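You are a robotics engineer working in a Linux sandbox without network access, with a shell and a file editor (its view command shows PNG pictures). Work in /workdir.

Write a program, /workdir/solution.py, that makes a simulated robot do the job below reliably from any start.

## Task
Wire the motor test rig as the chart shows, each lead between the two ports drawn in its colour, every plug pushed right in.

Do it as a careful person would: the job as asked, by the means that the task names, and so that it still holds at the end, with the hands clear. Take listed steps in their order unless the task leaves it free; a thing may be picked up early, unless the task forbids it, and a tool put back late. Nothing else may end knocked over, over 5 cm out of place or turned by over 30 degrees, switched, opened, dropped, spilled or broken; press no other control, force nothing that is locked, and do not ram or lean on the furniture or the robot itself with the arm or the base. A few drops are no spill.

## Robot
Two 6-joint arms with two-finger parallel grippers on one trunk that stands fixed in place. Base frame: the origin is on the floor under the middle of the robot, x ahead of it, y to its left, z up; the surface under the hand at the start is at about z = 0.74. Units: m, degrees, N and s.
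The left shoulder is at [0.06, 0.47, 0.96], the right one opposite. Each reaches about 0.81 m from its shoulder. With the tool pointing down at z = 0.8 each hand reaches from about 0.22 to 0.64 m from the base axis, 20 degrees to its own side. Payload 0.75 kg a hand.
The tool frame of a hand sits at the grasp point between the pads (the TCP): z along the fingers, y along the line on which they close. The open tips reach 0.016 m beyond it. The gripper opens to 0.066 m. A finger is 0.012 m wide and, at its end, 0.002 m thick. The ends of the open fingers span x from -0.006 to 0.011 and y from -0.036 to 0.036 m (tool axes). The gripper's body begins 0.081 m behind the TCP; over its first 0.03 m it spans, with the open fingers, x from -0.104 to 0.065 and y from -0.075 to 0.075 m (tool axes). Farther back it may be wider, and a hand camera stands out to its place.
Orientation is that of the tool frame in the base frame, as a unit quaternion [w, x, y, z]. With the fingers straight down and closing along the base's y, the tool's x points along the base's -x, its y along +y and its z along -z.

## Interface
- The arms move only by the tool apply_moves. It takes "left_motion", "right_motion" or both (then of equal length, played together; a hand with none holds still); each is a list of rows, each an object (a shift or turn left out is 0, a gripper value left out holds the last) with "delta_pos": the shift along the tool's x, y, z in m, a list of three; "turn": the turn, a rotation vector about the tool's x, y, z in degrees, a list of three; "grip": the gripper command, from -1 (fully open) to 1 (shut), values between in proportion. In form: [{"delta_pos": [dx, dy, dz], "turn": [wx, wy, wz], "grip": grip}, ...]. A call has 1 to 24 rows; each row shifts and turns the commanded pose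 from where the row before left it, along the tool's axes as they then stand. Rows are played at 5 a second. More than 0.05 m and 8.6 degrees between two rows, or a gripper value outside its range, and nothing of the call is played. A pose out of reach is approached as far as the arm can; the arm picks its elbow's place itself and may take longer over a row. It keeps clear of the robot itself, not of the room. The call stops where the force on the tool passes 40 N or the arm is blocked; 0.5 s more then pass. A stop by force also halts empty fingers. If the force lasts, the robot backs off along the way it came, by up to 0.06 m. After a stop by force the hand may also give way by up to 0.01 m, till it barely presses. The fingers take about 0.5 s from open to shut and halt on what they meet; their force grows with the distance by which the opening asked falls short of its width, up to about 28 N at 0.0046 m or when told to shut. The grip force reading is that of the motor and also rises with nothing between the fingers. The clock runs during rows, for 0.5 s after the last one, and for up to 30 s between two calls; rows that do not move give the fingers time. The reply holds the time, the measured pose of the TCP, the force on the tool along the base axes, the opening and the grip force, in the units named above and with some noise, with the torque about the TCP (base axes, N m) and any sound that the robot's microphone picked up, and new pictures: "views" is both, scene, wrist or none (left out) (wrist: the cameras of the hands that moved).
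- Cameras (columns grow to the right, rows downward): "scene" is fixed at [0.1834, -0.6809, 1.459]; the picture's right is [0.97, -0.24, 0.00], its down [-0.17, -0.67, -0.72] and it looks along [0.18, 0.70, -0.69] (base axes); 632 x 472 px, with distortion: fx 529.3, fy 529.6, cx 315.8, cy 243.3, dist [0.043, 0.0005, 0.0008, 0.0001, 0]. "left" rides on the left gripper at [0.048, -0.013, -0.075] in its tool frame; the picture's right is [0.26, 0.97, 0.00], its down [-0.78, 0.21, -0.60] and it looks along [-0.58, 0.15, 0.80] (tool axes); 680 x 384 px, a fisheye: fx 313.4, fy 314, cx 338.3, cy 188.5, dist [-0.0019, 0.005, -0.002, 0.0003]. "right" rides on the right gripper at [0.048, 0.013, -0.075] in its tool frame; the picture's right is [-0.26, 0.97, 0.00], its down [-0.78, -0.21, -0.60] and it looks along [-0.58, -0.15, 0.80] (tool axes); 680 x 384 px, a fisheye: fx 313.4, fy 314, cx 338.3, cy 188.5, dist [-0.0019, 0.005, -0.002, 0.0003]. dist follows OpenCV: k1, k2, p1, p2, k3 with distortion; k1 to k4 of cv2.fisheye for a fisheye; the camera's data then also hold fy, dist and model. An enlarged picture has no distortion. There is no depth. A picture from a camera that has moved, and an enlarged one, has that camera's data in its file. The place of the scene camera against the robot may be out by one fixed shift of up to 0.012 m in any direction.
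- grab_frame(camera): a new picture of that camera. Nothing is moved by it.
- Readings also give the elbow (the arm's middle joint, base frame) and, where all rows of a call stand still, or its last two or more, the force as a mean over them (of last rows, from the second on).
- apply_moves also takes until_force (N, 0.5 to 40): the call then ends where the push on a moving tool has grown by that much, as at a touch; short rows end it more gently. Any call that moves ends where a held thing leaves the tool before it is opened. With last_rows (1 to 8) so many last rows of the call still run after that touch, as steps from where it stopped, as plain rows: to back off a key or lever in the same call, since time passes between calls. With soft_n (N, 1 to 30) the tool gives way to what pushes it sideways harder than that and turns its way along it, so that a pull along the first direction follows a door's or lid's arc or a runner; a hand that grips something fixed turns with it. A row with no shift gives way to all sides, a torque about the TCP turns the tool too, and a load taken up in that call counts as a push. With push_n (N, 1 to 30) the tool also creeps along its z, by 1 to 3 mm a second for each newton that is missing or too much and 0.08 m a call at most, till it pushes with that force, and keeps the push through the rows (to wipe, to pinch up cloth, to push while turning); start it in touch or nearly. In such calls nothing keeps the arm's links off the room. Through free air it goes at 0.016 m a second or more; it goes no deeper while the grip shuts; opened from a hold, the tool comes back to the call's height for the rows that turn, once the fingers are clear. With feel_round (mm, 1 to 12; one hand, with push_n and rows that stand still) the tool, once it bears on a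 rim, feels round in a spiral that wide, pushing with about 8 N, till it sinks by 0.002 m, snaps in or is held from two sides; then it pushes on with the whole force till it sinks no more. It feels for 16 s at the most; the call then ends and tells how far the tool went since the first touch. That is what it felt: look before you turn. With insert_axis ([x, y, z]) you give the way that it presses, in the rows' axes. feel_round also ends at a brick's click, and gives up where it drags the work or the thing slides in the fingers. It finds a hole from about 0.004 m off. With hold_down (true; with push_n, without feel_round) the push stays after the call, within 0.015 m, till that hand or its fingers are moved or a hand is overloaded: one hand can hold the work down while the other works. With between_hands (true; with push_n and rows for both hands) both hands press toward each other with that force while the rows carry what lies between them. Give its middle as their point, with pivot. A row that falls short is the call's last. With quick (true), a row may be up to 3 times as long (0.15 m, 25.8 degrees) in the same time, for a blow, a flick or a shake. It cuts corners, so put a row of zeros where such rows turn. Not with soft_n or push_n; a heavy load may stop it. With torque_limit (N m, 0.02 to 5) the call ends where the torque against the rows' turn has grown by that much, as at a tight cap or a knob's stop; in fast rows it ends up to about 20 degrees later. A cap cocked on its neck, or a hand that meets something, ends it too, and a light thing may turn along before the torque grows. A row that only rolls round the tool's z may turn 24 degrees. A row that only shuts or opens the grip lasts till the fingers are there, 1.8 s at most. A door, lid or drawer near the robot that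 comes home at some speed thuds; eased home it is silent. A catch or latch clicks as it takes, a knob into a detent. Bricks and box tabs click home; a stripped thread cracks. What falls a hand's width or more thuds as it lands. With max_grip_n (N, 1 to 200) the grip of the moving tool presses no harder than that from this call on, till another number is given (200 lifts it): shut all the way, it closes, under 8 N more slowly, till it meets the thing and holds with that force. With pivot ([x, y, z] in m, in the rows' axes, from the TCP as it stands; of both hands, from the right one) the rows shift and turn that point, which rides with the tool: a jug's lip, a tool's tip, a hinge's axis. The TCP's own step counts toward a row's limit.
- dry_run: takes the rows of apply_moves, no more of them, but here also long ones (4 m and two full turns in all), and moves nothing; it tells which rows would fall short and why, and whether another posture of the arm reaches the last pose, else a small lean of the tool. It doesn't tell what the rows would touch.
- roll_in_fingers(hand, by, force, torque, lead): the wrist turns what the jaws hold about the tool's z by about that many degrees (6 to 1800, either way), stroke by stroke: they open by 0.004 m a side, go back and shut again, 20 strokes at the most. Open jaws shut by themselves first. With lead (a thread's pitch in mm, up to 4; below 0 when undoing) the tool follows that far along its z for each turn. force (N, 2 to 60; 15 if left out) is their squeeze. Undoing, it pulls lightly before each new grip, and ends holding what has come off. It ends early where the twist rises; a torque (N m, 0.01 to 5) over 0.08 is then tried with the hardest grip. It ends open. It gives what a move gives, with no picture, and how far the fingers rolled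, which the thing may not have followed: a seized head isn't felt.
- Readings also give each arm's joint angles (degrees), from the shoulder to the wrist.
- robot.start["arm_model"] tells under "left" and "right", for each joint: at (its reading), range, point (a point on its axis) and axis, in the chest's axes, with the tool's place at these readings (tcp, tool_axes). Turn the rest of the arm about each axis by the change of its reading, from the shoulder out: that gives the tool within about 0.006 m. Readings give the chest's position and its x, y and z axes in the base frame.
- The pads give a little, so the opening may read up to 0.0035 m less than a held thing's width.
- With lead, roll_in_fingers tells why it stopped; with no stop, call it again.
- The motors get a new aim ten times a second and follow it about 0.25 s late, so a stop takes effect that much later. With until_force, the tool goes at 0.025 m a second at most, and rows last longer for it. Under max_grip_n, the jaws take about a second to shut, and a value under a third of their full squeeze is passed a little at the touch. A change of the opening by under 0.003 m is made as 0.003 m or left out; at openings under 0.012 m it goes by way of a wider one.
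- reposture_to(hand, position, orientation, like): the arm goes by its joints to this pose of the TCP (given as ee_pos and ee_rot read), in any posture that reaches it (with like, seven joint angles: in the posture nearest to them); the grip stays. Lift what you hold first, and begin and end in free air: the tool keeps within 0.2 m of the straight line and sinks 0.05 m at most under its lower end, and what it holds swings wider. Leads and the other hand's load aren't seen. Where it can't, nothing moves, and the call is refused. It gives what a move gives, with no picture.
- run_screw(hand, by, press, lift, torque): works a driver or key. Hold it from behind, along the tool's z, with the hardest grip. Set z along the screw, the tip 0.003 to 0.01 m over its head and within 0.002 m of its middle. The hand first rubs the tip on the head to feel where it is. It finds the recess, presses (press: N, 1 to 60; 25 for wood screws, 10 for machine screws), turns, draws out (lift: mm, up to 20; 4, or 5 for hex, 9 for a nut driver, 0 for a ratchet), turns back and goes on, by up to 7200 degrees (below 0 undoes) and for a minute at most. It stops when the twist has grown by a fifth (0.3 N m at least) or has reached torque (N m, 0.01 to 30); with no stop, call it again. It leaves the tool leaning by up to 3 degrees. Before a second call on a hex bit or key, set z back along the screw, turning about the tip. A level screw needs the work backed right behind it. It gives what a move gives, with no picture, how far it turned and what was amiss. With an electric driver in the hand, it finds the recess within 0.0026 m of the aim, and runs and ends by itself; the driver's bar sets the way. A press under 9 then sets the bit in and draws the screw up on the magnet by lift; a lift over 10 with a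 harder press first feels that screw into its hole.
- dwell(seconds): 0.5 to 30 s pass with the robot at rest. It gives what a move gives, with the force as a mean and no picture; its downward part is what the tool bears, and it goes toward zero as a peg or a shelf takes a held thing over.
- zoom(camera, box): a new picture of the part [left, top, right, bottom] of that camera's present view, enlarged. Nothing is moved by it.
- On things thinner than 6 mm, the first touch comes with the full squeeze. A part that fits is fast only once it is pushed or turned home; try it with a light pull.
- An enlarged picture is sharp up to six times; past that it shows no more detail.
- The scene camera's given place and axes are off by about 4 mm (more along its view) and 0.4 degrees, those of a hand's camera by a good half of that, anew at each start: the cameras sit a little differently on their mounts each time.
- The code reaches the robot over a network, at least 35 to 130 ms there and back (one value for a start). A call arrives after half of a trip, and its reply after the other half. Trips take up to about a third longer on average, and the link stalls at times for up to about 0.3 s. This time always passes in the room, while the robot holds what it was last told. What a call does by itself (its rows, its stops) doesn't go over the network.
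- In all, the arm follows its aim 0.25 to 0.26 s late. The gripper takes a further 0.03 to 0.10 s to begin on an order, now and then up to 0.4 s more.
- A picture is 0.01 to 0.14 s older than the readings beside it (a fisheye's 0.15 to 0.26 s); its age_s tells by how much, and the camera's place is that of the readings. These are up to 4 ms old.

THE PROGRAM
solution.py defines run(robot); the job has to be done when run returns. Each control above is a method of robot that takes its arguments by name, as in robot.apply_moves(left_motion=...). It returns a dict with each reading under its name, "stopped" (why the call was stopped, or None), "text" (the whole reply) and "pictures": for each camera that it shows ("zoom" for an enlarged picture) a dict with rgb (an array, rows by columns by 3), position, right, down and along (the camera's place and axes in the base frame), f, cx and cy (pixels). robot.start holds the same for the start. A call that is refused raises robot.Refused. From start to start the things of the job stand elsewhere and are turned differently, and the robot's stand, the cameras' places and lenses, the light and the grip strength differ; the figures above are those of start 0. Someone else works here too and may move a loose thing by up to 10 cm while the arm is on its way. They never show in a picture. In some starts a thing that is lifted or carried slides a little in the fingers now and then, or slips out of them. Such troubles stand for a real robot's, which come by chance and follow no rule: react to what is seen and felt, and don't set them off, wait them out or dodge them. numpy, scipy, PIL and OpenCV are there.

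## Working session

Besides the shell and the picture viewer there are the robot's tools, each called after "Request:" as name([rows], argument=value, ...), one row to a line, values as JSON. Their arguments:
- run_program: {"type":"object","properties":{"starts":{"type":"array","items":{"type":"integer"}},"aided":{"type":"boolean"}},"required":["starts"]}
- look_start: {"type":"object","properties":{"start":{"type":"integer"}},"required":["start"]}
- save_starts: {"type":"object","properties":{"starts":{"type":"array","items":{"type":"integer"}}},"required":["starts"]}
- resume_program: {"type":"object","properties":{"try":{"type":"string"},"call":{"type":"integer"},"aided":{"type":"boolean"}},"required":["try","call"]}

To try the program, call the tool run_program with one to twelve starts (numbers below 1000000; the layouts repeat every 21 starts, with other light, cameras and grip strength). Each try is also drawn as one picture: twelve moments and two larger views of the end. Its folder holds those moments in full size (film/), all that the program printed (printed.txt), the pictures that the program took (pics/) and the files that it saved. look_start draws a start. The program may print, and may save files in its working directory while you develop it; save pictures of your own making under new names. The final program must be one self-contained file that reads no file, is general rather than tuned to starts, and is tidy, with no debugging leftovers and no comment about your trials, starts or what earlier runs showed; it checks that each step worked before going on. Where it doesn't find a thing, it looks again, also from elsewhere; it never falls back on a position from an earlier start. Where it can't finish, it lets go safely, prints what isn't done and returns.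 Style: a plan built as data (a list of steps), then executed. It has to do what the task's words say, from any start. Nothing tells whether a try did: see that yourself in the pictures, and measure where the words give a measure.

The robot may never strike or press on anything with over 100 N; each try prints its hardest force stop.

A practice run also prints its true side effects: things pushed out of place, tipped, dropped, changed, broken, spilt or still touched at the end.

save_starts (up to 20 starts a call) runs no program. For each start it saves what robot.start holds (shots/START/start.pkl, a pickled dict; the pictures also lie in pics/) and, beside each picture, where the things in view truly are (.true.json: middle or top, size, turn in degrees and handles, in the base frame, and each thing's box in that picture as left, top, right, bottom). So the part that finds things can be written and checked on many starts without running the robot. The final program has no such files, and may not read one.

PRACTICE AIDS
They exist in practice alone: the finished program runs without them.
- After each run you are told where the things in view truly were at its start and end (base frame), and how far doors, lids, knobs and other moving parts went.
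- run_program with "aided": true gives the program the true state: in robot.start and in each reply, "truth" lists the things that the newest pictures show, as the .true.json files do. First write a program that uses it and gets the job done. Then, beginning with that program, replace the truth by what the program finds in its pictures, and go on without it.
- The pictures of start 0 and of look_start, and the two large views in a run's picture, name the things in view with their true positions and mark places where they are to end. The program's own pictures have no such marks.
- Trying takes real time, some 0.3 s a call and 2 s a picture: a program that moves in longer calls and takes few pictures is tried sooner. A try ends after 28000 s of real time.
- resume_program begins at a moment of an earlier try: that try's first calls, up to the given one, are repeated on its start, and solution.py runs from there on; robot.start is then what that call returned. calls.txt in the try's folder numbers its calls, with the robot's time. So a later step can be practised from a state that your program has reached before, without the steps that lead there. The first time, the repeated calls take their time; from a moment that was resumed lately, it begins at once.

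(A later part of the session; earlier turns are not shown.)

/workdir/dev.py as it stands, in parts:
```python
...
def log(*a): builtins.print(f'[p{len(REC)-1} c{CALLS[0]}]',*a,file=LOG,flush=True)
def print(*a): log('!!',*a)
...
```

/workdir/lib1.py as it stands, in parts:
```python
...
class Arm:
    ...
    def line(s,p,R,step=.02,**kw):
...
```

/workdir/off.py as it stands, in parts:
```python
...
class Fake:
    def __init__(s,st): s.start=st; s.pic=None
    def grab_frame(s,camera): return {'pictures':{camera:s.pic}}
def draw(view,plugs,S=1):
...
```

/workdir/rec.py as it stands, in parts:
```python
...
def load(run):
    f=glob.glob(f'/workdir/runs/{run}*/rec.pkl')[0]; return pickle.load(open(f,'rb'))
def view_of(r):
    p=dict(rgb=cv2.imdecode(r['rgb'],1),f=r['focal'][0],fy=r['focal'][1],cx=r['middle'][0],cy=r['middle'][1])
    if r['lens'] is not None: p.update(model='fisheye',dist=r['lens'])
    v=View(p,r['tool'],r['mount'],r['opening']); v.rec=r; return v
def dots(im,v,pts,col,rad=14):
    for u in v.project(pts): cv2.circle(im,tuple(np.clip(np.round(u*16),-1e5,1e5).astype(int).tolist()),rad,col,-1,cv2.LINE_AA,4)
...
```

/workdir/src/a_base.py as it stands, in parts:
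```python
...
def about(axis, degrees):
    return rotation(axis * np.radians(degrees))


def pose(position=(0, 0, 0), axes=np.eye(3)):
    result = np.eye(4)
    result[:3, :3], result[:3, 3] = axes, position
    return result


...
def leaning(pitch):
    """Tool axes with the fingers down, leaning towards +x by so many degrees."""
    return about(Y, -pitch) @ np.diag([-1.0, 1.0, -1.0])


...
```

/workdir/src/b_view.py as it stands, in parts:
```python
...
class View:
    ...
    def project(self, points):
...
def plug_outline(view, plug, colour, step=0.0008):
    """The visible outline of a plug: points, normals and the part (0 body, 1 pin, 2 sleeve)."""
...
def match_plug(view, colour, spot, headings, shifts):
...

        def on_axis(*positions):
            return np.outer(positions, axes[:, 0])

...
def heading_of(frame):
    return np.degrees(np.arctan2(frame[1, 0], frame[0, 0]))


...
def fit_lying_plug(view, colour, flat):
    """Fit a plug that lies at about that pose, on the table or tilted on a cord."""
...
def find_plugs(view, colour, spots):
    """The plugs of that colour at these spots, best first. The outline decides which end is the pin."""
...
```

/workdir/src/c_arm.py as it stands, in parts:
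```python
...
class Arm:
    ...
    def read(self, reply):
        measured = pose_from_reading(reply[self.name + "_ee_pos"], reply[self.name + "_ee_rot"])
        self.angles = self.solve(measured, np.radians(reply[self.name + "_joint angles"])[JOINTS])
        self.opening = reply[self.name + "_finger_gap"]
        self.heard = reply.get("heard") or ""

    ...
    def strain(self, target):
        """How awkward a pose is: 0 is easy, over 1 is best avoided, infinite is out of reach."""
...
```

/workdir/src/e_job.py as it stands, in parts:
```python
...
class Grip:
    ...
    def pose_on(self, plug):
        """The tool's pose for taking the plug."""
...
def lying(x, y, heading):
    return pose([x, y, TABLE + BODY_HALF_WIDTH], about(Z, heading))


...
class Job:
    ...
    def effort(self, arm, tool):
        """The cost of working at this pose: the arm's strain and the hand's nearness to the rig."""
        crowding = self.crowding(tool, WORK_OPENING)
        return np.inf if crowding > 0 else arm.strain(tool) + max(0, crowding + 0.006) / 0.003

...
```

View /workdir/v/a3.png

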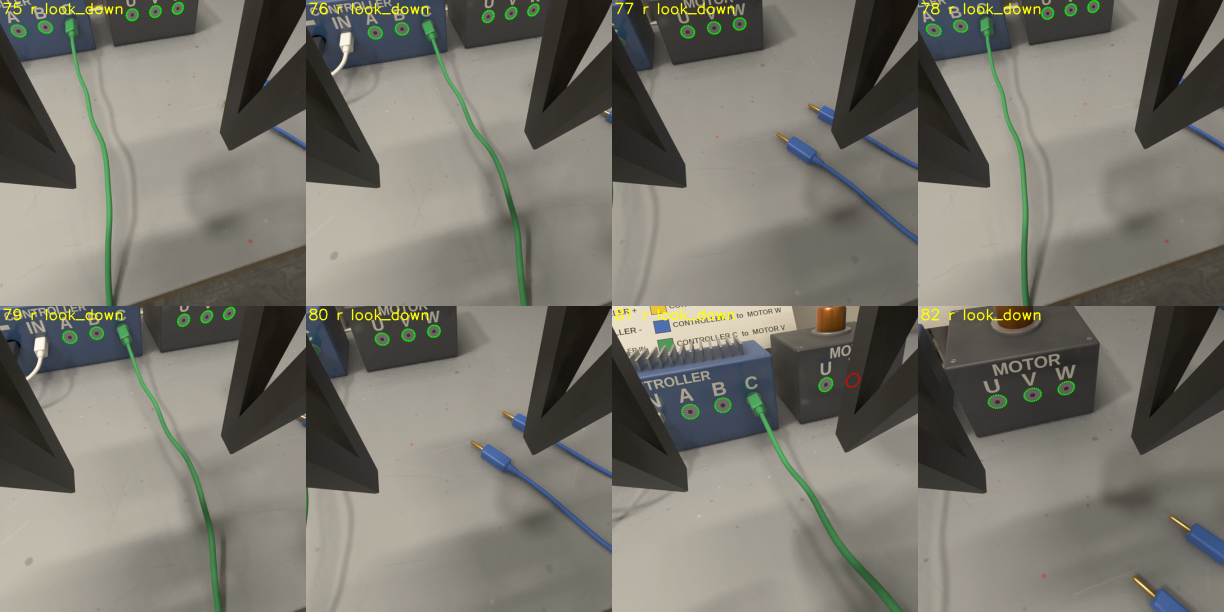

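View /workdir/v/a.png

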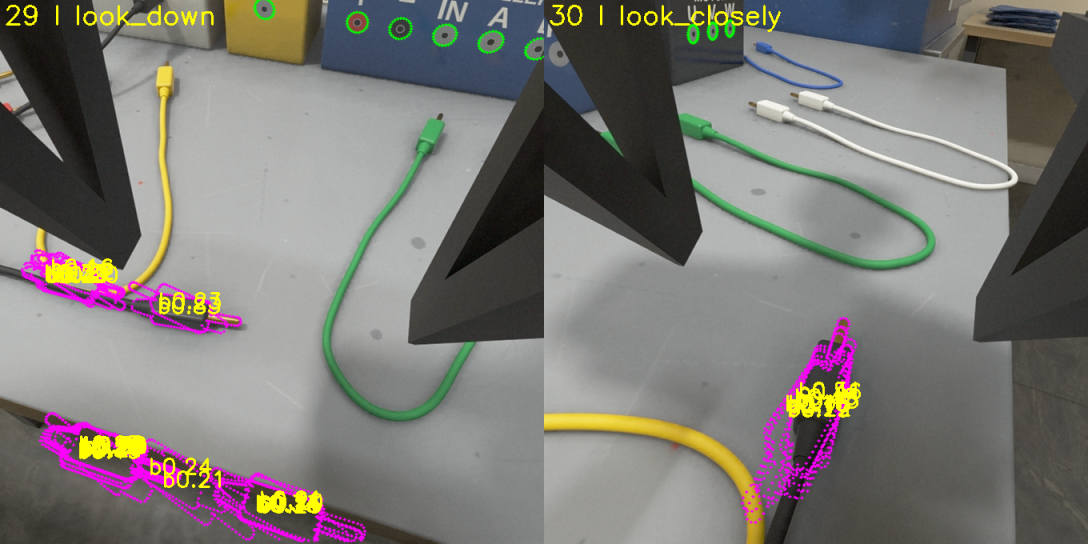

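View /workdir/v/a5.png

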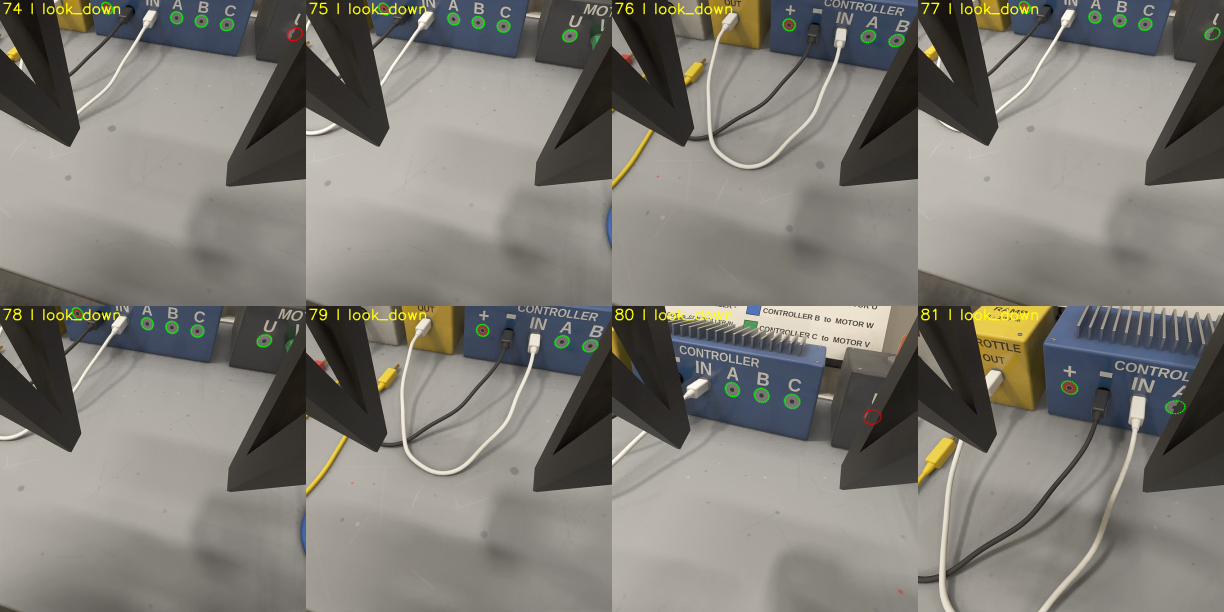

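View /workdir/v/a6.png

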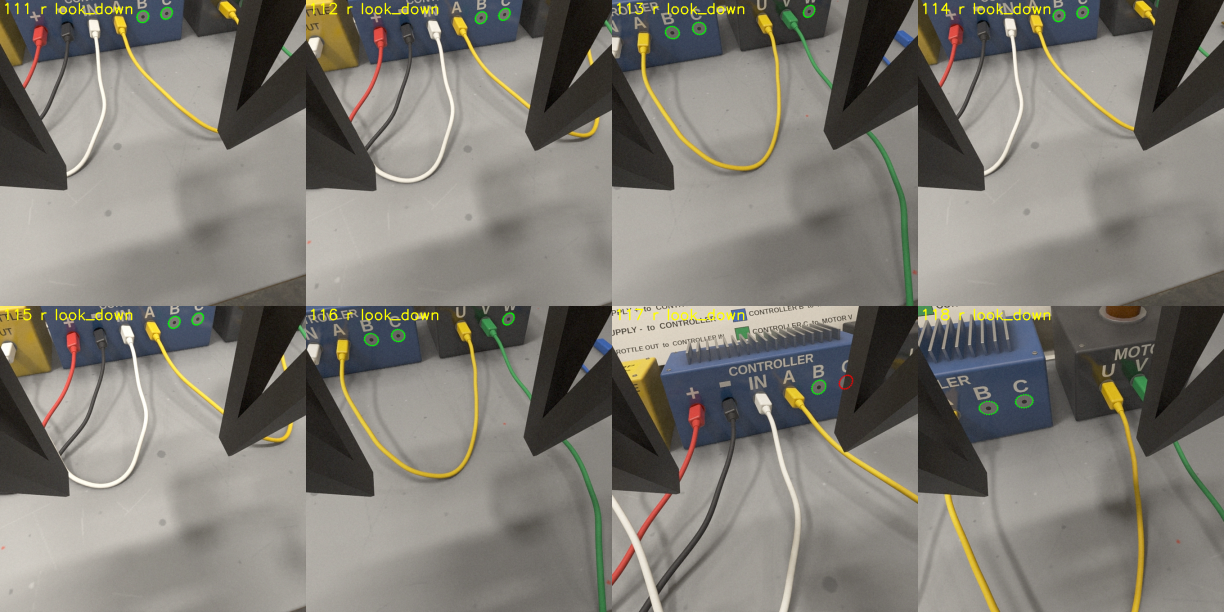

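```bash
cd /workdir && cat > land.py <<'E'
import sys,re,glob,numpy as np
for f in sorted(sum([glob.glob(f'runs/{r}*/log.txt') for r in sys.argv[1:]],[])):
    h=None
    for l in open(f):
        t=l.split('] ',1)[1] if '] ' in l else l
        if t.startswith('=== wire'): col=t.split()[2]; h=None
        if t.startswith('pick'): pk=re.findall(r'-?\d+\.?\d*',t)
        if t.startswith('hoist'): h=(t.split()[1],[float(x) for x in re.findall(r'-?\d+\.?\d*',t)]); port=None
        if t.startswith('plug_in') and h: port=t.split()[1]
        if t.startswith('!!'): h=None
        if t.startswith('found') and h:
            a,v=h; w=[float(x) for x in re.findall(r'-?\d+\.?\d*',t)]
            print(f[5:15],l.split()[0],col[:3],a[0],'port',port,'from',pk[3:5],pk[-1],'land',v[:2],v[3],'goal',v[4:],'->',[(round(w[i]-v[0]),round(w[i+1]-v[1]),w[i],w[i+3]) for i in range(0,len(w),4)])
            h=None
E
python3 land.py 013 014 015; ls runs
```

```text
015_start3 [p29 bla l port 1 from ['445.', '222.2'] 11 land [401.2, 155.8] -45.0 goal [528.8, 330.1] -> [(-13, 4, 388.1, -58.0)]
015_start3 [p42 whi r port None from ['477.4', '-77.'] 17 land [302.1, 12.5] 45.0 goal [327.1, -112.5] -> [(-6, -67, 295.9, 1.0)]
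015_start3 [p51 whi l port 5 from ['295.9', '-54.5'] 1 land [301.8, 229.5] 45.0 goal [531.7, 92.1] -> [(-64, 87, 237.4, 155.0)]
015_start3 [p82 gre l port 8 from ['422.2', '22.7'] -21 land [314.6, -62.5] -45.0 goal [532.5, -6.9] -> []
015_start3 [p97 gre r port 10 from ['352.9', '2.3'] 37 land [313.4, 37.5] 45.0 goal [533.0, -121.7] -> [(-44, -49, 269.6, 100.0)]
015_start3 [p115 yel l port 6 from ['477.', '293.9'] -2 land [313.2, -37.5] -45.0 goal [530.8, 59.6] -> [(36, 170, 349.5, 78.0)]
015_start3 [p132 red l port 3 from ['435.', '326.4'] 8 land [350.5, 308.6] 45.0 goal [529.8, 158.5] -> [(-15, 58, 335.3, 83.0)]
015_start3 [p149 blu r port 11 from ['385.3', '-220.3'] 18 land [313.0, 32.3] 45.0 goal [532.1, -155.4] -> [(-49, 10, 264.3, 108.0)]
015_start4 [p29 bla l port 1 from ['440.6', '73.6'] -9 land [308.4, 9.4] -45.0 goal [540.7, 172.0] -> [(-17, 39, 291.0, -85.0)]
015_start4 [p59 bla r port 4 from ['359.3', '21.5'] -1 land [321.2, 37.5] 45.0 goal [539.0, -31.5] -> [(0, 3, 321.5, 113.0)]
015_start4 [p82 whi r port 5 from ['406.7', '-239.3'] -17 land [320.8, 25.0] 45.0 goal [538.4, -65.4] -> [(-9, -58, 312.1, 73.0)]
015_start4 [p105 gre r port 10 from ['452.5', '-119.9'] -15 land [333.3, -91.9] 45.0 goal [536.4, -279.8] -> [(-25, -18, 308.1, 93.0)]
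015_start4 [p118 yel l port None from ['455.9', '190.7'] 21 land [321.4, -50.0] -45.0 goal [321.4, 75.0] -> [(-16, 43, 305.9, -26.0)]
015_start4 [p129 yel r port 9 from ['305.9', '-6.8'] -26 land [358.9, -83.6] 45.0 goal [537.5, -246.2] -> [(-22, -21, 337.2, 80.0)]
015_start4 [p148 red l port 0 from ['397.2', '235.9'] -36 land [346.5, 61.8] -45.0 goal [541.4, 211.6] -> [(12, 79, 358.5, -127.0)]
015_start4 [p165 blu r port 11 from ['562.4', '-441.7'] -34 land [321.4, -112.0] 45.0 goal [537.0, -312.0] -> [(-54, -70, 267.5, 106.0)]
015_start5 [p29 bla l port 1 from ['480.7', '208.6'] 2 land [407.2, 151.9] -45.0 goal [536.1, 326.8] -> [(-17, 0, 389.9, -63.0)]
015_start5 [p41 whi r port None from ['430.', '-117.1'] 23 land [331.8, 50.0] 45.0 goal [319.3, -100.0] -> [(-32, -82, 299.4, -3.0)]
015_start5 [p55 whi l port 2 from ['319.6', '215.6'] -7 land [370.0, 69.7] -45.0 goal [536.5, 232.1] -> [(-40, 9, 329.5, -83.0)]
015_start5 [p82 gre r port 10 from ['485.9', '-22.2'] 17 land [332.2, 37.5] 45.0 goal [538.5, -123.6] -> []
015_start5 [p96 gre r port 10 from ['356.7', '2.5'] 8 land [319.5, 62.5] 45.0 goal [538.7, -123.8] -> [(-15, -46, 304.9, 92.0)]
015_start5 [p117 yel l port 6 from ['457.3', '260.3'] -2 land [307.0, -25.0] -45.0 goal [537.1, 57.4] -> [(-38, -4, 269.4, -129.0)]
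015_start5 [p142 red l port 3 from ['446.7', '357.6'] -4 land [357.0, 306.6] 45.0 goal [536.4, 156.6] -> [(-9, 57, 348.2, 82.0)]
015_start5 [p160 blu r port 11 from ['460.8', '-255.7'] -26 land [319.5, 42.9] 45.0 goal [538.7, -157.1] -> [(-26, -30, 294.0, 98.0)]
015_start6 [p27 yel l port None from ['406.2', '178.5'] 8 land [301.2, -50.0] -45.0 goal [338.7, 125.0] -> [(41, 174, 341.8, -0.0)]
015_start6 [p32 yel l port None from ['341.8', '124.1'] -0 land [301.5, -50.0] -45.0 goal [301.5, 62.5] -> [(-14, 70, 288.0, -27.0), (-3, 106, 298.3, -5.0)]
015_start6 [p41 yel r port 6 from ['298.3', '56.5'] -5 land [314.4, -234.3] -45.0 goal [531.8, -47.2] -> [(-57, -16, 257.5, -130.0)]
015_start6 [p57 bla l port 4 from ['427.', '-0.3'] -2 land [350.9, 168.6] 45.0 goal [531.4, 19.0] -> [(-48, 66, 302.5, 96.0)]
015_start6 [p73 red l port 3 from ['466.8', '295.4'] -20 land [349.7, 203.3] 45.0 goal [530.2, 53.5] -> [(20, 38, 369.4, 71.0)]
015_start6 [p93 whi r port 5 from ['452.3', '-212.3'] -16 land [311.9, 62.5] 45.0 goal [529.5, -12.7] -> [(-28, -83, 283.4, -26.0)]
015_start6 [p119 gre r port 10 from ['423.5', '-93.9'] -11 land [324.1, -40.1] 45.0 goal [527.8, -227.7] -> []
015_start6 [p134 gre r port 10 from ['325.4', '-50.9'] -0 land [324.2, -27.5] 45.0 goal [527.9, -227.4] -> [(-36, -40, 287.9, 92.0)]
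015_start6 [p154 blu r port 7 from ['483.3', '-337.3'] -1 land [324.2, -241.3] -45.0 goal [528.8, -78.9] -> [(-6, -46, 318.5, -88.0)]
002_start1
003_start0
004_start0
005_start0
006_start12
006_start7
007_start0
007_start1
007_start11
007_start15
007_start16
007_start3
008_start0
008_start1
008_start11
008_start3
009_start0
009_start3
010_start0
010_start3
011_start0
011_start3
012_start0
012_start2
012_start3
012_start4
013_start0
014_start3
015_start3
015_start4
015_start5
015_start6
```

```bash
cd /workdir && cat off.py | head -40 && cat > t3.py <<'E'
from rec import *
ims=[]
for run in ['015_start3','015_start4','015_start6','007_start15','007_start16','007_start11']:
    st,R,M=load(run)
    pic=st['pictures']['scene']
    P=np.array(pic['position']);A=np.array([pic['right'],pic['down'],pic['along']]).T
    x,y=np.meshgrid(np.arange(.7,.05,-.002),np.arange(.8,-.7,-.002),indexing='ij')
    l=(np.stack([x,y,0*x+.74],-1)-P)@A
    u=l[...,:2]/l[...,2:]; r2=(u**2).sum(-1,keepdims=True); u=u*(1+.043*r2)*pic['f']+[pic['cx'],pic['cy']]
    im=cv2.remap(pic['rgb'][:,:,::-1],u.astype(np.float32),None,cv2.INTER_LINEAR)
    for xx in (.2,.25,.3): cv2.line(im,(0,int((.7-xx)/.002)),(750,int((.7-xx)/.002)),(0,255,0),1)
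    cv2.putText(im,run,(5,20),0,.6,(0,255,255),2); ims.append(im)
G(ims,2,'v/a.png')
E
python3 t3.py
```

```text
import pickle,sys,time,numpy as np,cv2
cv2.setNumThreads(1)
np.set_printoptions(precision=4,suppress=True,linewidth=200)
import glob
for f in sorted(glob.glob('/workdir/src/[a-d]_*.py')): exec(compile(open(f).read(),f,'exec'))
class Fake:
    def __init__(s,st): s.start=st; s.pic=None
    def grab_frame(s,camera): return {'pictures':{camera:s.pic}}
def draw(view,plugs,S=1):
    im=view.rgb[:,:,::-1].copy()
    for col,p in plugs:
        for u in view.project(next(plug_outline(view,p.pose,col,.0015))): cv2.circle(im,tuple(np.round(u*16).astype(int)),14,(255,0,255),-1,cv2.LINE_AA,4)
    im=im[::-1,::-1].copy()
    for col,p in plugs:
        u=np.array(im.shape[1::-1])-view.project(p.pose[:3,3]); cv2.putText(im,'%s %.2f'%(col[:3],p.score),(int(u[0])-30,int(u[1])),0,.6,(0,255,255),2)
    return imTraceback (most recent call last):
  File "/workdir/t3.py", line 4, in <module>
    st,R,M=load(run)
           ~~~~^^^^^
  File "/workdir/rec.py", line 4, in load
    f=glob.glob(f'/workdir/runs/{run}*/rec.pkl')[0]; return pickle.load(open(f,'rb'))
      ~~~~~~~~~~~~~~~~~~~~~~~~~~~~~~~~~~~~~~~~~~^^^
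IndexError: list index out of range
```

View /workdir/v/a.png

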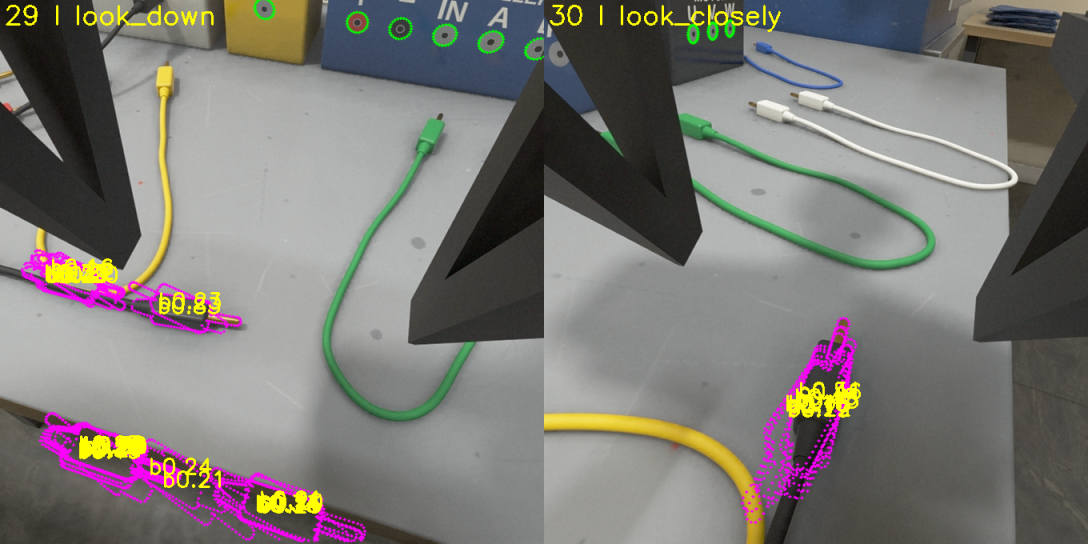

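```bash
cd /workdir && ls shots && sed -i "s/for run in .*/for run in ['3','4','6','15','16','11']:/; s/st,R,M=load(run)/st=pickle.load(open(f'shots\/{run}\/start.pkl','rb'))/" t3.py && python3 t3.py
```

```text
0
1
10
11
12
13
14
15
16
17
18
19
2
3
4
5
6
7
8
9
```

View /workdir/v/a.png

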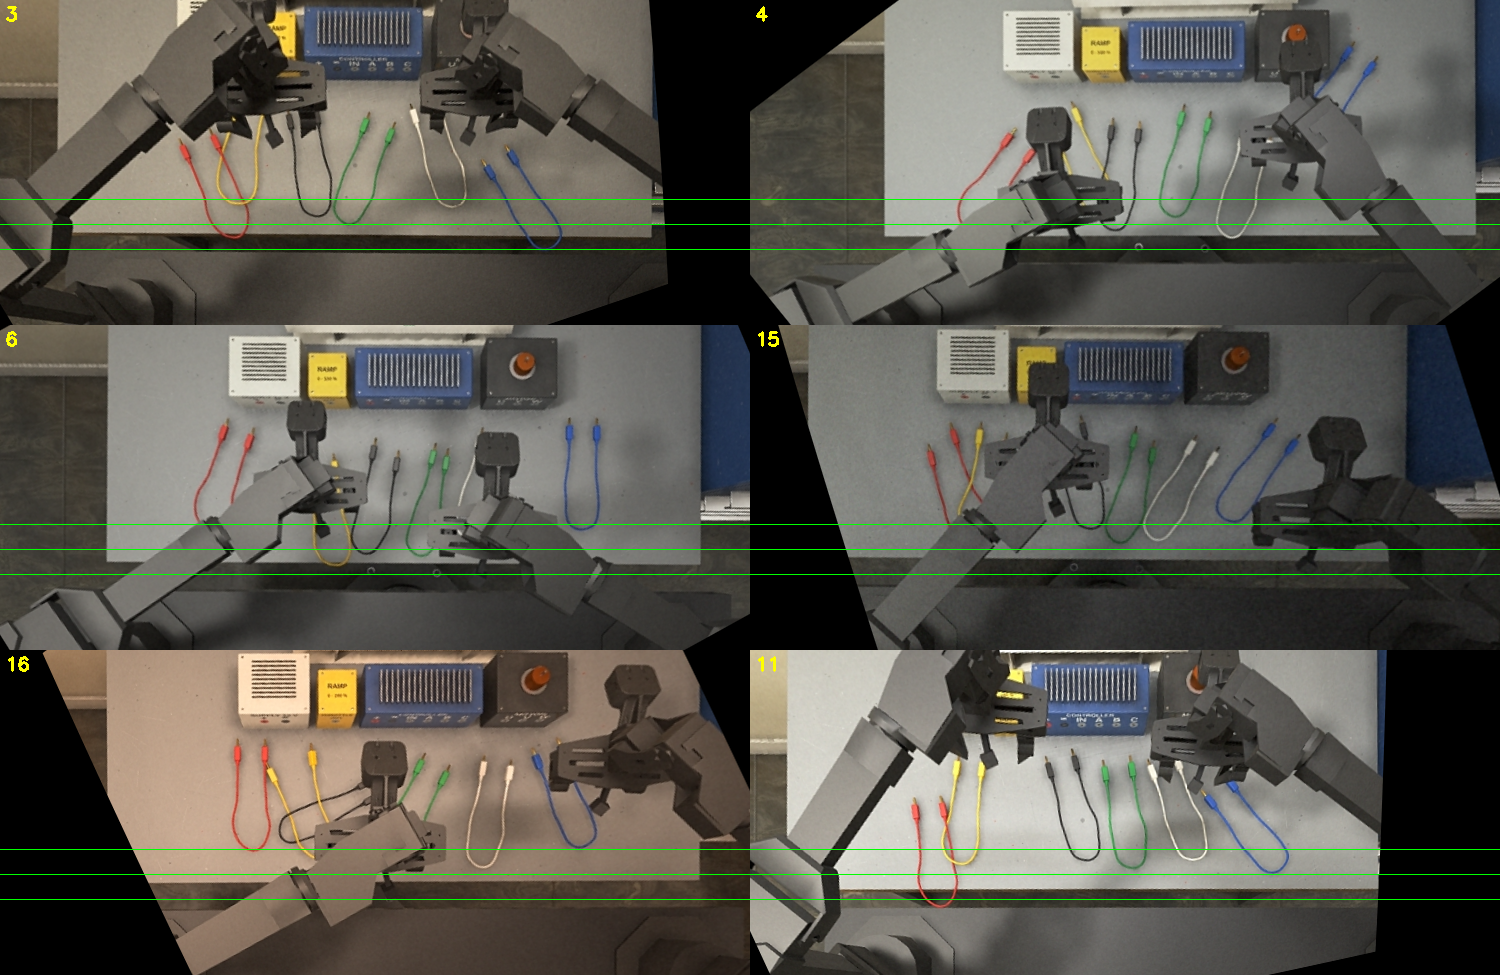

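```bash
cd /workdir && cat > t4.py <<'E'
from off import *
exec(open('src/e_job.py').read())
st=pickle.load(open('shots/3/start.pkl','rb'))
j=Job(Fake(st)); j.rig.state[:2]=.533,.08
a=j.arms[1]
xs=np.arange(.28,.47,.025)
for h,p in ((90,20),(90,30),(45,20),(0,20),(-45,20),(-90,20),(-90,0),(135,20)):
    print('heading',h,'pitch',p,xs)
    for y in (.1,.05,0,-.05,-.1,-.2): print('  %5.2f'%y,' '.join('%5.1f'%j.effort(a,Grip(0,pitch=p).pose_on(lying(x,y,h))) for x in xs))
for yaw,p in ((35,55),(35,45),(50,55),(50,65),(65,55),(65,65),(35,65),(50,75)):
    print('hang yaw',yaw,'pitch',p)
    for y in (.1,.05,0,-.05,-.1,-.2,-.3): print('  %5.2f'%y,' '.join('%5.1f'%max(a.strain(pose([x,y,z],about(Z,yaw)@leaning(p))) for z in (.96,1.08,1.16)) for x in xs))
E
python3 t4.py
```

```text
heading 90 pitch 20 [0.28  0.305 0.33  0.355 0.38  0.405 0.43  0.455]
   0.10   0.1   0.4   0.9   1.5   inf   inf   inf   inf
   0.05   0.0   0.0   0.0   0.0   0.3   0.8   1.7   inf
   0.00   0.0   0.0   0.0   0.0   0.0   0.0   0.1   1.6
  -0.05   0.0   0.0   0.0   0.0   0.0   0.0   0.0   1.0
  -0.10   0.2   0.1   0.0   0.0   0.0   0.0   0.0   1.0
  -0.20   0.4   0.2   0.1   0.0   0.0   0.0   0.0   0.0
heading 90 pitch 30 [0.28  0.305 0.33  0.355 0.38  0.405 0.43  0.455]
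   0.10   0.0   0.0   0.0   0.3   0.8   1.5   inf   inf
   0.05   0.1   0.0   0.0   0.0   0.0   0.1   0.4   2.2
   0.00   0.3   0.1   0.0   0.0   0.0   0.0   0.0   1.0
  -0.05   0.4   0.2   0.1   0.0   0.0   0.0   0.0   1.0
  -0.10   0.4   0.2   0.1   0.0   0.0   0.0   0.0   1.0
  -0.20   0.1   0.0   0.0   0.0   0.0   0.0   0.0   0.0
heading 45 pitch 20 [0.28  0.305 0.33  0.355 0.38  0.405 0.43  0.455]
   0.10   0.3   0.4   0.7   1.2   1.9   inf   inf   inf
   0.05   0.2   0.0   0.0   0.0   0.1   0.4   0.9   1.7
   0.00   0.2   0.0   0.0   0.0   0.0   0.0   0.0   0.1
  -0.05   0.3   0.1   0.1   0.0   0.0   0.0   0.0   0.0
  -0.10   0.9   0.6   0.5   0.4   0.2   0.1   0.0   0.0
  -0.20   3.0   2.5   2.1   1.6   1.2   0.8   0.5   0.3
heading 0 pitch 20 [0.28  0.305 0.33  0.355 0.38  0.405 0.43  0.455]
   0.10   3.0   inf   inf   inf   inf   inf   inf   inf
   0.05   0.9   0.2   0.4   0.8   1.4   2.1   inf   inf
   0.00   0.8   0.0   0.0   0.0   0.0   0.1   0.5   1.0
  -0.05   0.8   0.0   0.0   0.0   0.0   0.0   0.0   0.0
  -0.10   0.8   0.0   0.0   0.0   0.0   0.0   0.0   0.0
  -0.20   0.9   0.1   0.1   0.1   0.0   0.0   0.0   0.0
heading -45 pitch 20 [0.28  0.305 0.33  0.355 0.38  0.405 0.43  0.455]
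   0.10   inf   inf   inf   inf   inf   inf   inf   inf
   0.05   inf   inf   inf   inf   inf   inf   inf   inf
   0.00   0.4   0.4   0.8   1.3   2.0   inf   inf   inf
  -0.05   0.2   0.0   0.0   0.0   0.1   0.4   1.0   1.8
  -0.10   0.2   0.0   0.0   0.0   0.0   0.0   0.0   0.1
  -0.20   0.2   0.0   0.0   0.0   0.0   0.0   0.0   0.0
heading -90 pitch 20 [0.28  0.305 0.33  0.355 0.38  0.405 0.43  0.455]
   0.10   inf   inf   inf   inf   inf   inf   inf   inf
   0.05   inf   inf   inf   inf   inf   inf   inf   inf
   0.00   2.2   inf   inf   inf   inf   inf   inf   inf
  -0.05   0.4   0.4   0.7   1.2   2.0   inf   inf   inf
  -0.10   0.3   0.1   0.0   0.0   0.2   0.6   1.4   inf
  -0.20   0.1   0.0   0.0   0.0   0.0   0.0   0.0   1.0
heading -90 pitch 0 [0.28  0.305 0.33  0.355 0.38  0.405 0.43  0.455]
   0.10   inf   inf   inf   inf   inf   inf   inf   inf
   0.05   0.9   1.3   1.9   inf   inf   inf   inf   inf
   0.00   0.1   0.0   0.1   0.4   0.9   1.7   inf   inf
  -0.05   0.0   0.0   0.0   0.0   0.0   0.1   0.5   1.3
  -0.10   0.0   0.0   0.0   0.0   0.0   0.0   0.0   0.1
  -0.20   0.0   0.0   0.0   0.0   0.0   0.0   0.0   0.0
heading 135 pitch 20 [0.28  0.305 0.33  0.355 0.38  0.405 0.43  0.455]
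   0.10   2.0   inf   inf   inf   inf   inf   inf   inf
   0.05   0.1   0.4   0.9   1.8   inf   inf   inf   inf
   0.00   0.0   0.0   0.0   0.1   0.6   1.4   inf   inf
  -0.05   0.0   0.0   0.0   0.0   0.0   0.1   inf   inf
  -0.10   0.0   0.0   0.0   0.0   0.0   0.0   inf   inf
  -0.20   0.0   0.0   0.0   0.0   0.0   0.0   0.0   1.5
hang yaw 35 pitch 55
   0.10   1.4   1.7   2.0   inf   inf   inf   inf   inf
   0.05   0.0   0.1   0.2   0.4   0.6   1.0   1.6   inf
   0.00   0.0   0.0   0.0   0.0   0.1   0.1   0.2   0.4
  -0.05   0.0   0.0   0.0   0.1   0.3   0.5   0.7   0.9
  -0.10   0.0   0.0   0.1   0.3   0.6   0.9   1.3   1.7
  -0.20   0.5   0.6   0.9   1.5   6.6   5.7   5.1   4.7
  -0.30   inf   inf   inf   3.0   1.8   1.2   1.0   0.8
hang yaw 35 pitch 45
   0.10   inf   inf   inf   inf   inf   inf   inf   inf
   0.05   0.8   1.1   1.4   1.9   inf   inf   inf   inf
   0.00   0.0   0.0   0.1   0.2   0.4   0.8   1.4   2.1
  -0.05   0.0   0.0   0.0   0.0   0.0   0.0   0.1   0.4
  -0.10   0.0   0.0   0.0   0.1   0.2   0.3   0.3   0.3
  -0.20   0.1   0.3   0.6   0.9   1.1   1.2   1.1   1.0
  -0.30   inf   1.9   1.3   1.0   0.9   0.8   0.6   0.5
hang yaw 50 pitch 55
   0.10   0.5   0.7   1.0   1.4   1.9   inf   inf   inf
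   0.05   0.3   0.5   0.7   0.9   1.1   1.2   1.1   1.7
   0.00   0.5   0.9   1.3   1.7   2.0   2.2   2.1   1.8
  -0.05   0.8   1.3   1.9   2.5   3.1   3.4   3.0   2.4
  -0.10   1.2   1.9   5.8   4.9   4.6   3.0   2.5   2.0
  -0.20   6.0   5.9   6.7   1.5   1.1   0.8   0.6   0.4
  -0.30   inf   inf   1.4   0.4   0.0   0.0   0.0   0.0
hang yaw 50 pitch 65
   0.10   0.1   0.2   0.4   0.7   1.1   1.5   1.9   2.2
   0.05   0.1   0.2   0.5   0.8   1.2   7.4   6.4   5.4
   0.00   0.2   0.4   0.7   1.1   9.1   8.1   7.2   6.5
  -0.05   0.4   0.8  11.8  10.8  10.0   9.3   8.7   8.3
  -0.10   0.8  13.2  12.3  11.6  11.1  10.8  10.5  10.3
  -0.20   inf   inf  14.4   1.0   0.6   0.4   0.2   0.1
  -0.30   inf   inf   inf   inf   0.6   0.0   0.0   0.0
hang yaw 65 pitch 55
   0.10   1.7   1.7   1.5   1.2   1.8   inf   inf   inf
   0.05   2.8   2.7   2.3   1.8   1.4   0.9   1.1   2.0
   0.00   3.9   3.1   2.4   1.8   1.3   0.9   0.6   0.4
  -0.05   5.2   2.3   1.8   1.3   0.9   0.6   0.4   0.2
  -0.10   6.8   1.4   1.0   0.7   0.4   0.2   0.1   0.0
  -0.20   0.7   0.1   0.0   0.0   0.0   0.0   0.0   0.0
  -0.30   inf   1.1   0.3   0.0   0.0   0.0   0.0   0.0
hang yaw 65 pitch 65
   0.10   7.1   6.3   5.8   5.6   5.9   2.1   1.7   2.2
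   0.05   8.6   8.1   7.8   7.7   7.9   1.3   1.1   0.8
   0.00  10.2   9.9   9.8   9.9   0.8   0.6   0.5   0.4
  -0.05  11.7  11.8   1.2   0.8   0.5   0.2   0.1   0.1
  -0.10  13.3   1.0   0.6   0.3   0.1   0.0   0.0   0.0
  -0.20   inf   0.8   0.2   0.0   0.0   0.0   0.0   0.0
  -0.30   inf   inf   1.1   0.2   0.0   0.0   0.0   0.0
hang yaw 35 pitch 65
   0.10   0.3   0.4   0.6   0.8   1.1   1.6   2.2   inf
   0.05   0.0   0.0   0.0   0.0   0.0   0.1   0.3   0.6
   0.00   0.0   0.0   0.0   0.0   0.0   0.0   0.2   0.4
  -0.05   0.0   0.0   0.0   0.0   0.0   0.1   0.3   0.5
  -0.10   0.0   0.0   0.0   0.1   0.2   0.5   0.8   1.1
  -0.20   inf   1.2   0.6   1.0  13.3  12.6  12.0  11.4
  -0.30   inf   inf   inf   inf   inf   0.6   0.5   0.4
hang yaw 50 pitch 75
   0.10   0.0   0.1   0.3   0.6   0.9   1.3  10.6   9.3
   0.05   0.0   0.2   0.4   0.8   1.2  13.8  12.6  11.5
   0.00   0.1   0.4   0.7  18.2  17.1  15.9  14.8  13.8
  -0.05   0.5   0.8  21.2  20.1  19.1  18.1  17.1  16.3
  -0.10   1.1  23.8  22.8  21.9  21.1  20.3  19.6  18.8
  -0.20   inf   inf   inf  26.6   1.2   0.6   0.4   0.2
  -0.30   inf   inf   inf   inf   1.5   0.4   0.0   0.0
```

```bash
cd /workdir && cat > t5.py <<'E'
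from rec import *
st,R,M=load('015_start4')
r=R[30]
for f in r['fits']: print(f[4][:3,3]*1000,round(heading_of(f[4])),round(f[5],2),f[6])
prev=max(R[29]['fits'],key=lambda f:f[5])[4]; print(prev[:3,3],heading_of(prev))
v=view_of(r)
s=fit_lying_plug(v,'black',prev); print(s.score,s.pose[:3,3],heading_of(s.pose))
print([(p.score,p.pose[:3,3]) for p in find_plugs(v,'black',[prev[:3,3]])])
im=((v.rgb[:,:,::-1]/255.)**.6*255).astype(np.uint8); im2=im.copy()
dots(im2,v,next(plug_outline(v,s.pose,'black',.001)),(255,0,255),10)
u=v.project(prev[:3,3]).astype(int)
c=lambda i:cv2.resize(i[max(u[1]-130,0):u[1]+130,u[0]-110:u[0]+110][::-1,::-1],None,fx=2.5,fy=2.5)
cv2.imwrite('v/a.png',np.hstack([c(im),c(im2)]))
E
python3 t5.py
```

```text
[291.8176  57.3113 745.0787] 84 0.22 fit_lying_plug
[292.1166  56.9755 744.3012] -94 0.19 fit_lying_plug
[293.1006  56.079  744.9728] 83 0.16 fit_lying_plug
[290.9283  51.297  745.5405] -84 0.46 fit_lying_plug
[290.478   54.2167 745.4814] -83 0.45 fit_lying_plug
[291.2271  59.62   749.9242] -94 0.17 fit_lying_plug
[290.8516  50.9945 745.5071] -85 0.51 fit_lying_plug
[290.9893  54.4879 747.0231] -86 0.45 fit_lying_plug
[291.9836  57.4967 747.6028] -96 0.15 fit_lying_plug
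[0.291  0.0488 0.7454] -84.5785532302345
0.8300653594771242 [0.2915 0.0464 0.7444] -83.98157482957104
[(np.float64(0.3989396450211925), array([0.2934, 0.055 , 0.7449]))]
```

View /workdir/v/a.png

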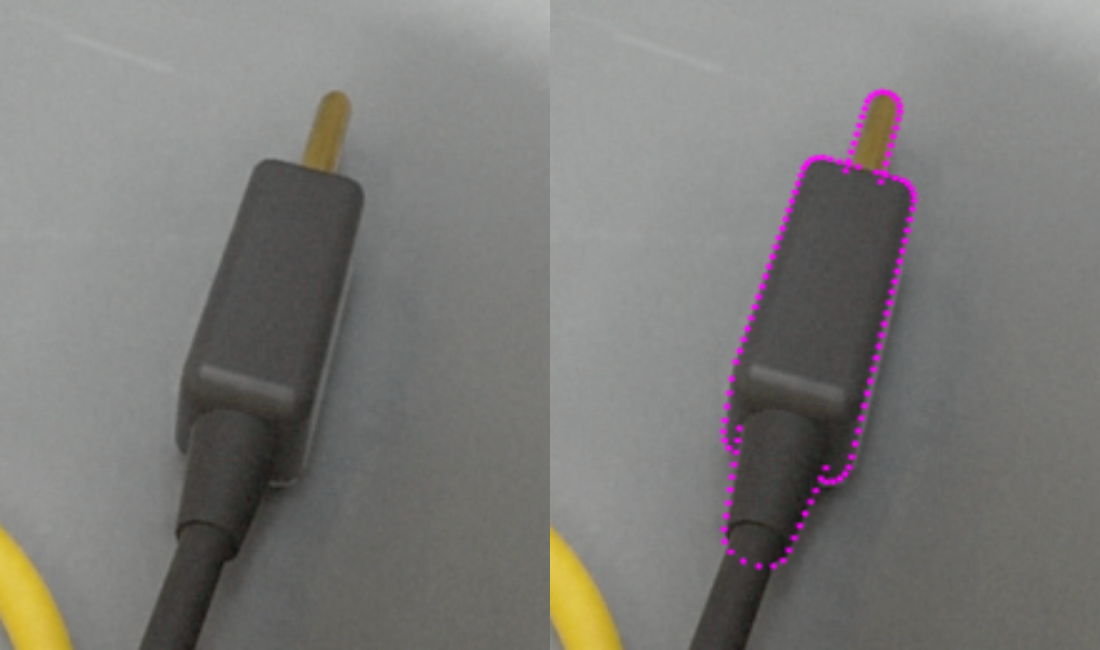

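```bash
cd /workdir && grep -v "push\|lined" runs/015_start5/log.txt | grep -B8 -A32 "left the tool"; grep -c . runs/015_start5/calls.txt; sed -n 335,352p runs/015_start5/calls.txt | cut -c1-200
```

```text
[p96 c311] found [304.9  16.9 744. ] 92;
[p96 c311] pick right 30 0 -0.4 [304.9  16.9 744. ] 92
[p99 c321]  hold [ 1.  -0.2 14.1] [ 0.3 30.6  0.2] 0.0109 0.86
[p99 c321] plug_in 8
[p103 c336]  inspect [ 0.5  0.1 -0.4] 0.72 port 8 [7]
[p103 c336] === wire yellow
[p104 c338] found [457.  259.2 744.7] -3; [459.4 313.5 745. ] -2;
[p105 c340] pick left 20 0 0.1 [457.  259.2 744.7] -3
[p107 c348] !! yellow lead: the left arm was stopped: stopped in row 6 (left hand): the held thing left the tool; the commanded pose is now the measured one
[p108 c355] found [457.3 260.3 744.7] -2;
[p109 c357] pick left 20 0 0.1 [457.3 260.3 744.7] -2
[p110 c359]  style 1
[p112 c366]  hold [-4.1  0.2 15.1] [-0.  19.   0.3] 0.011 0.69
[p112 c366] hoist left [307. -25. 746.] -45 [537.1  57.4]
[p112 c369] plug_in 6
[p116 c382]  inspect [ 0.   0.1 -0.4] 0.71 port 6 [7]
[p117 c384] found [269.4 -29.2 744.5] -129;
[p117 c384] move_over
[p118 c386] pick left 20 0 0.0 [269.4 -29.2 744.5] -129
[p121 c395]  hold [ 2.8  0.2 13.1] [ 0.1 21.   0.5] 0.011 0.85
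[p121 c395] lay_down [331.9  12.5 746. ] 0
[p122 c402] found [338.5 -23.9 744.8] -74;
[p122 c402] pick right 20 0 1.3 [338.5 -23.9 744.8] -74
[p125 c412]  hold [ 1.4 -0.2 11.9] [ 0.4 17.2 -0. ] 0.0111 0.78
[p125 c412] plug_in 9
[p125 c412] !! yellow lead: the yellow plug sits badly in the fingers
[p125 c412] lay_down [281.9  12.5 746. ] 0
[p126 c418] found [307.8 -12.  745. ] -64;
[p126 c418] pick right 25 0 0.6 [307.8 -12.  745. ] -64
[p129 c427]  hold [ 0.3 -0.2 14. ] [-0.2 23.6 -1. ] 0.011 0.84
[p129 c427] plug_in 9
[p133 c444]  inspect [-0.1 -0.3 -0.5] 0.73 port 9 [11]
[p133 c444] === wire red
[p134 c447] found [446.7 357.6 744. ] -4; [450.3 411.9 744.4] -4;
[p135 c449] pick left 15 0 0.4 [446.7 357.6 744. ] -4
[p138 c458]  hold [ 2.3  0.3 13. ] [-0.1 15.6 -0.7] 0.011 0.85
[p138 c458] hoist left [357.  306.6 746. ] 45 [536.4 156.6]
[p138 c461] plug_in 3
[p141 c473]  inspect [ 0.3  0.1 -0.2] 0.67 port 3 [3]
[p142 c475] found [348.2 363.2 744.7] 82;
[p142 c475] pick left 20 0 0.0 [348.2 363.2 744.7] 82
585
335 553.1 s apply_moves
336 553.1 s zoom
337 556.8 s apply_moves
338 556.9 s zoom
339 560.9 s apply_moves
340 560.9 s zoom
341 564.9 s apply_moves
342 564.9 s zoom
343 567.0 s apply_moves
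344 568.4 s apply_moves
345 568.5 s zoom
346 569.9 s apply_moves
347 571.2 s apply_moves
348 573.6 s apply_moves
349 575.6 s apply_moves
350 576.5 s apply_moves
351 577.9 s apply_moves
352 578.9 s apply_moves
```

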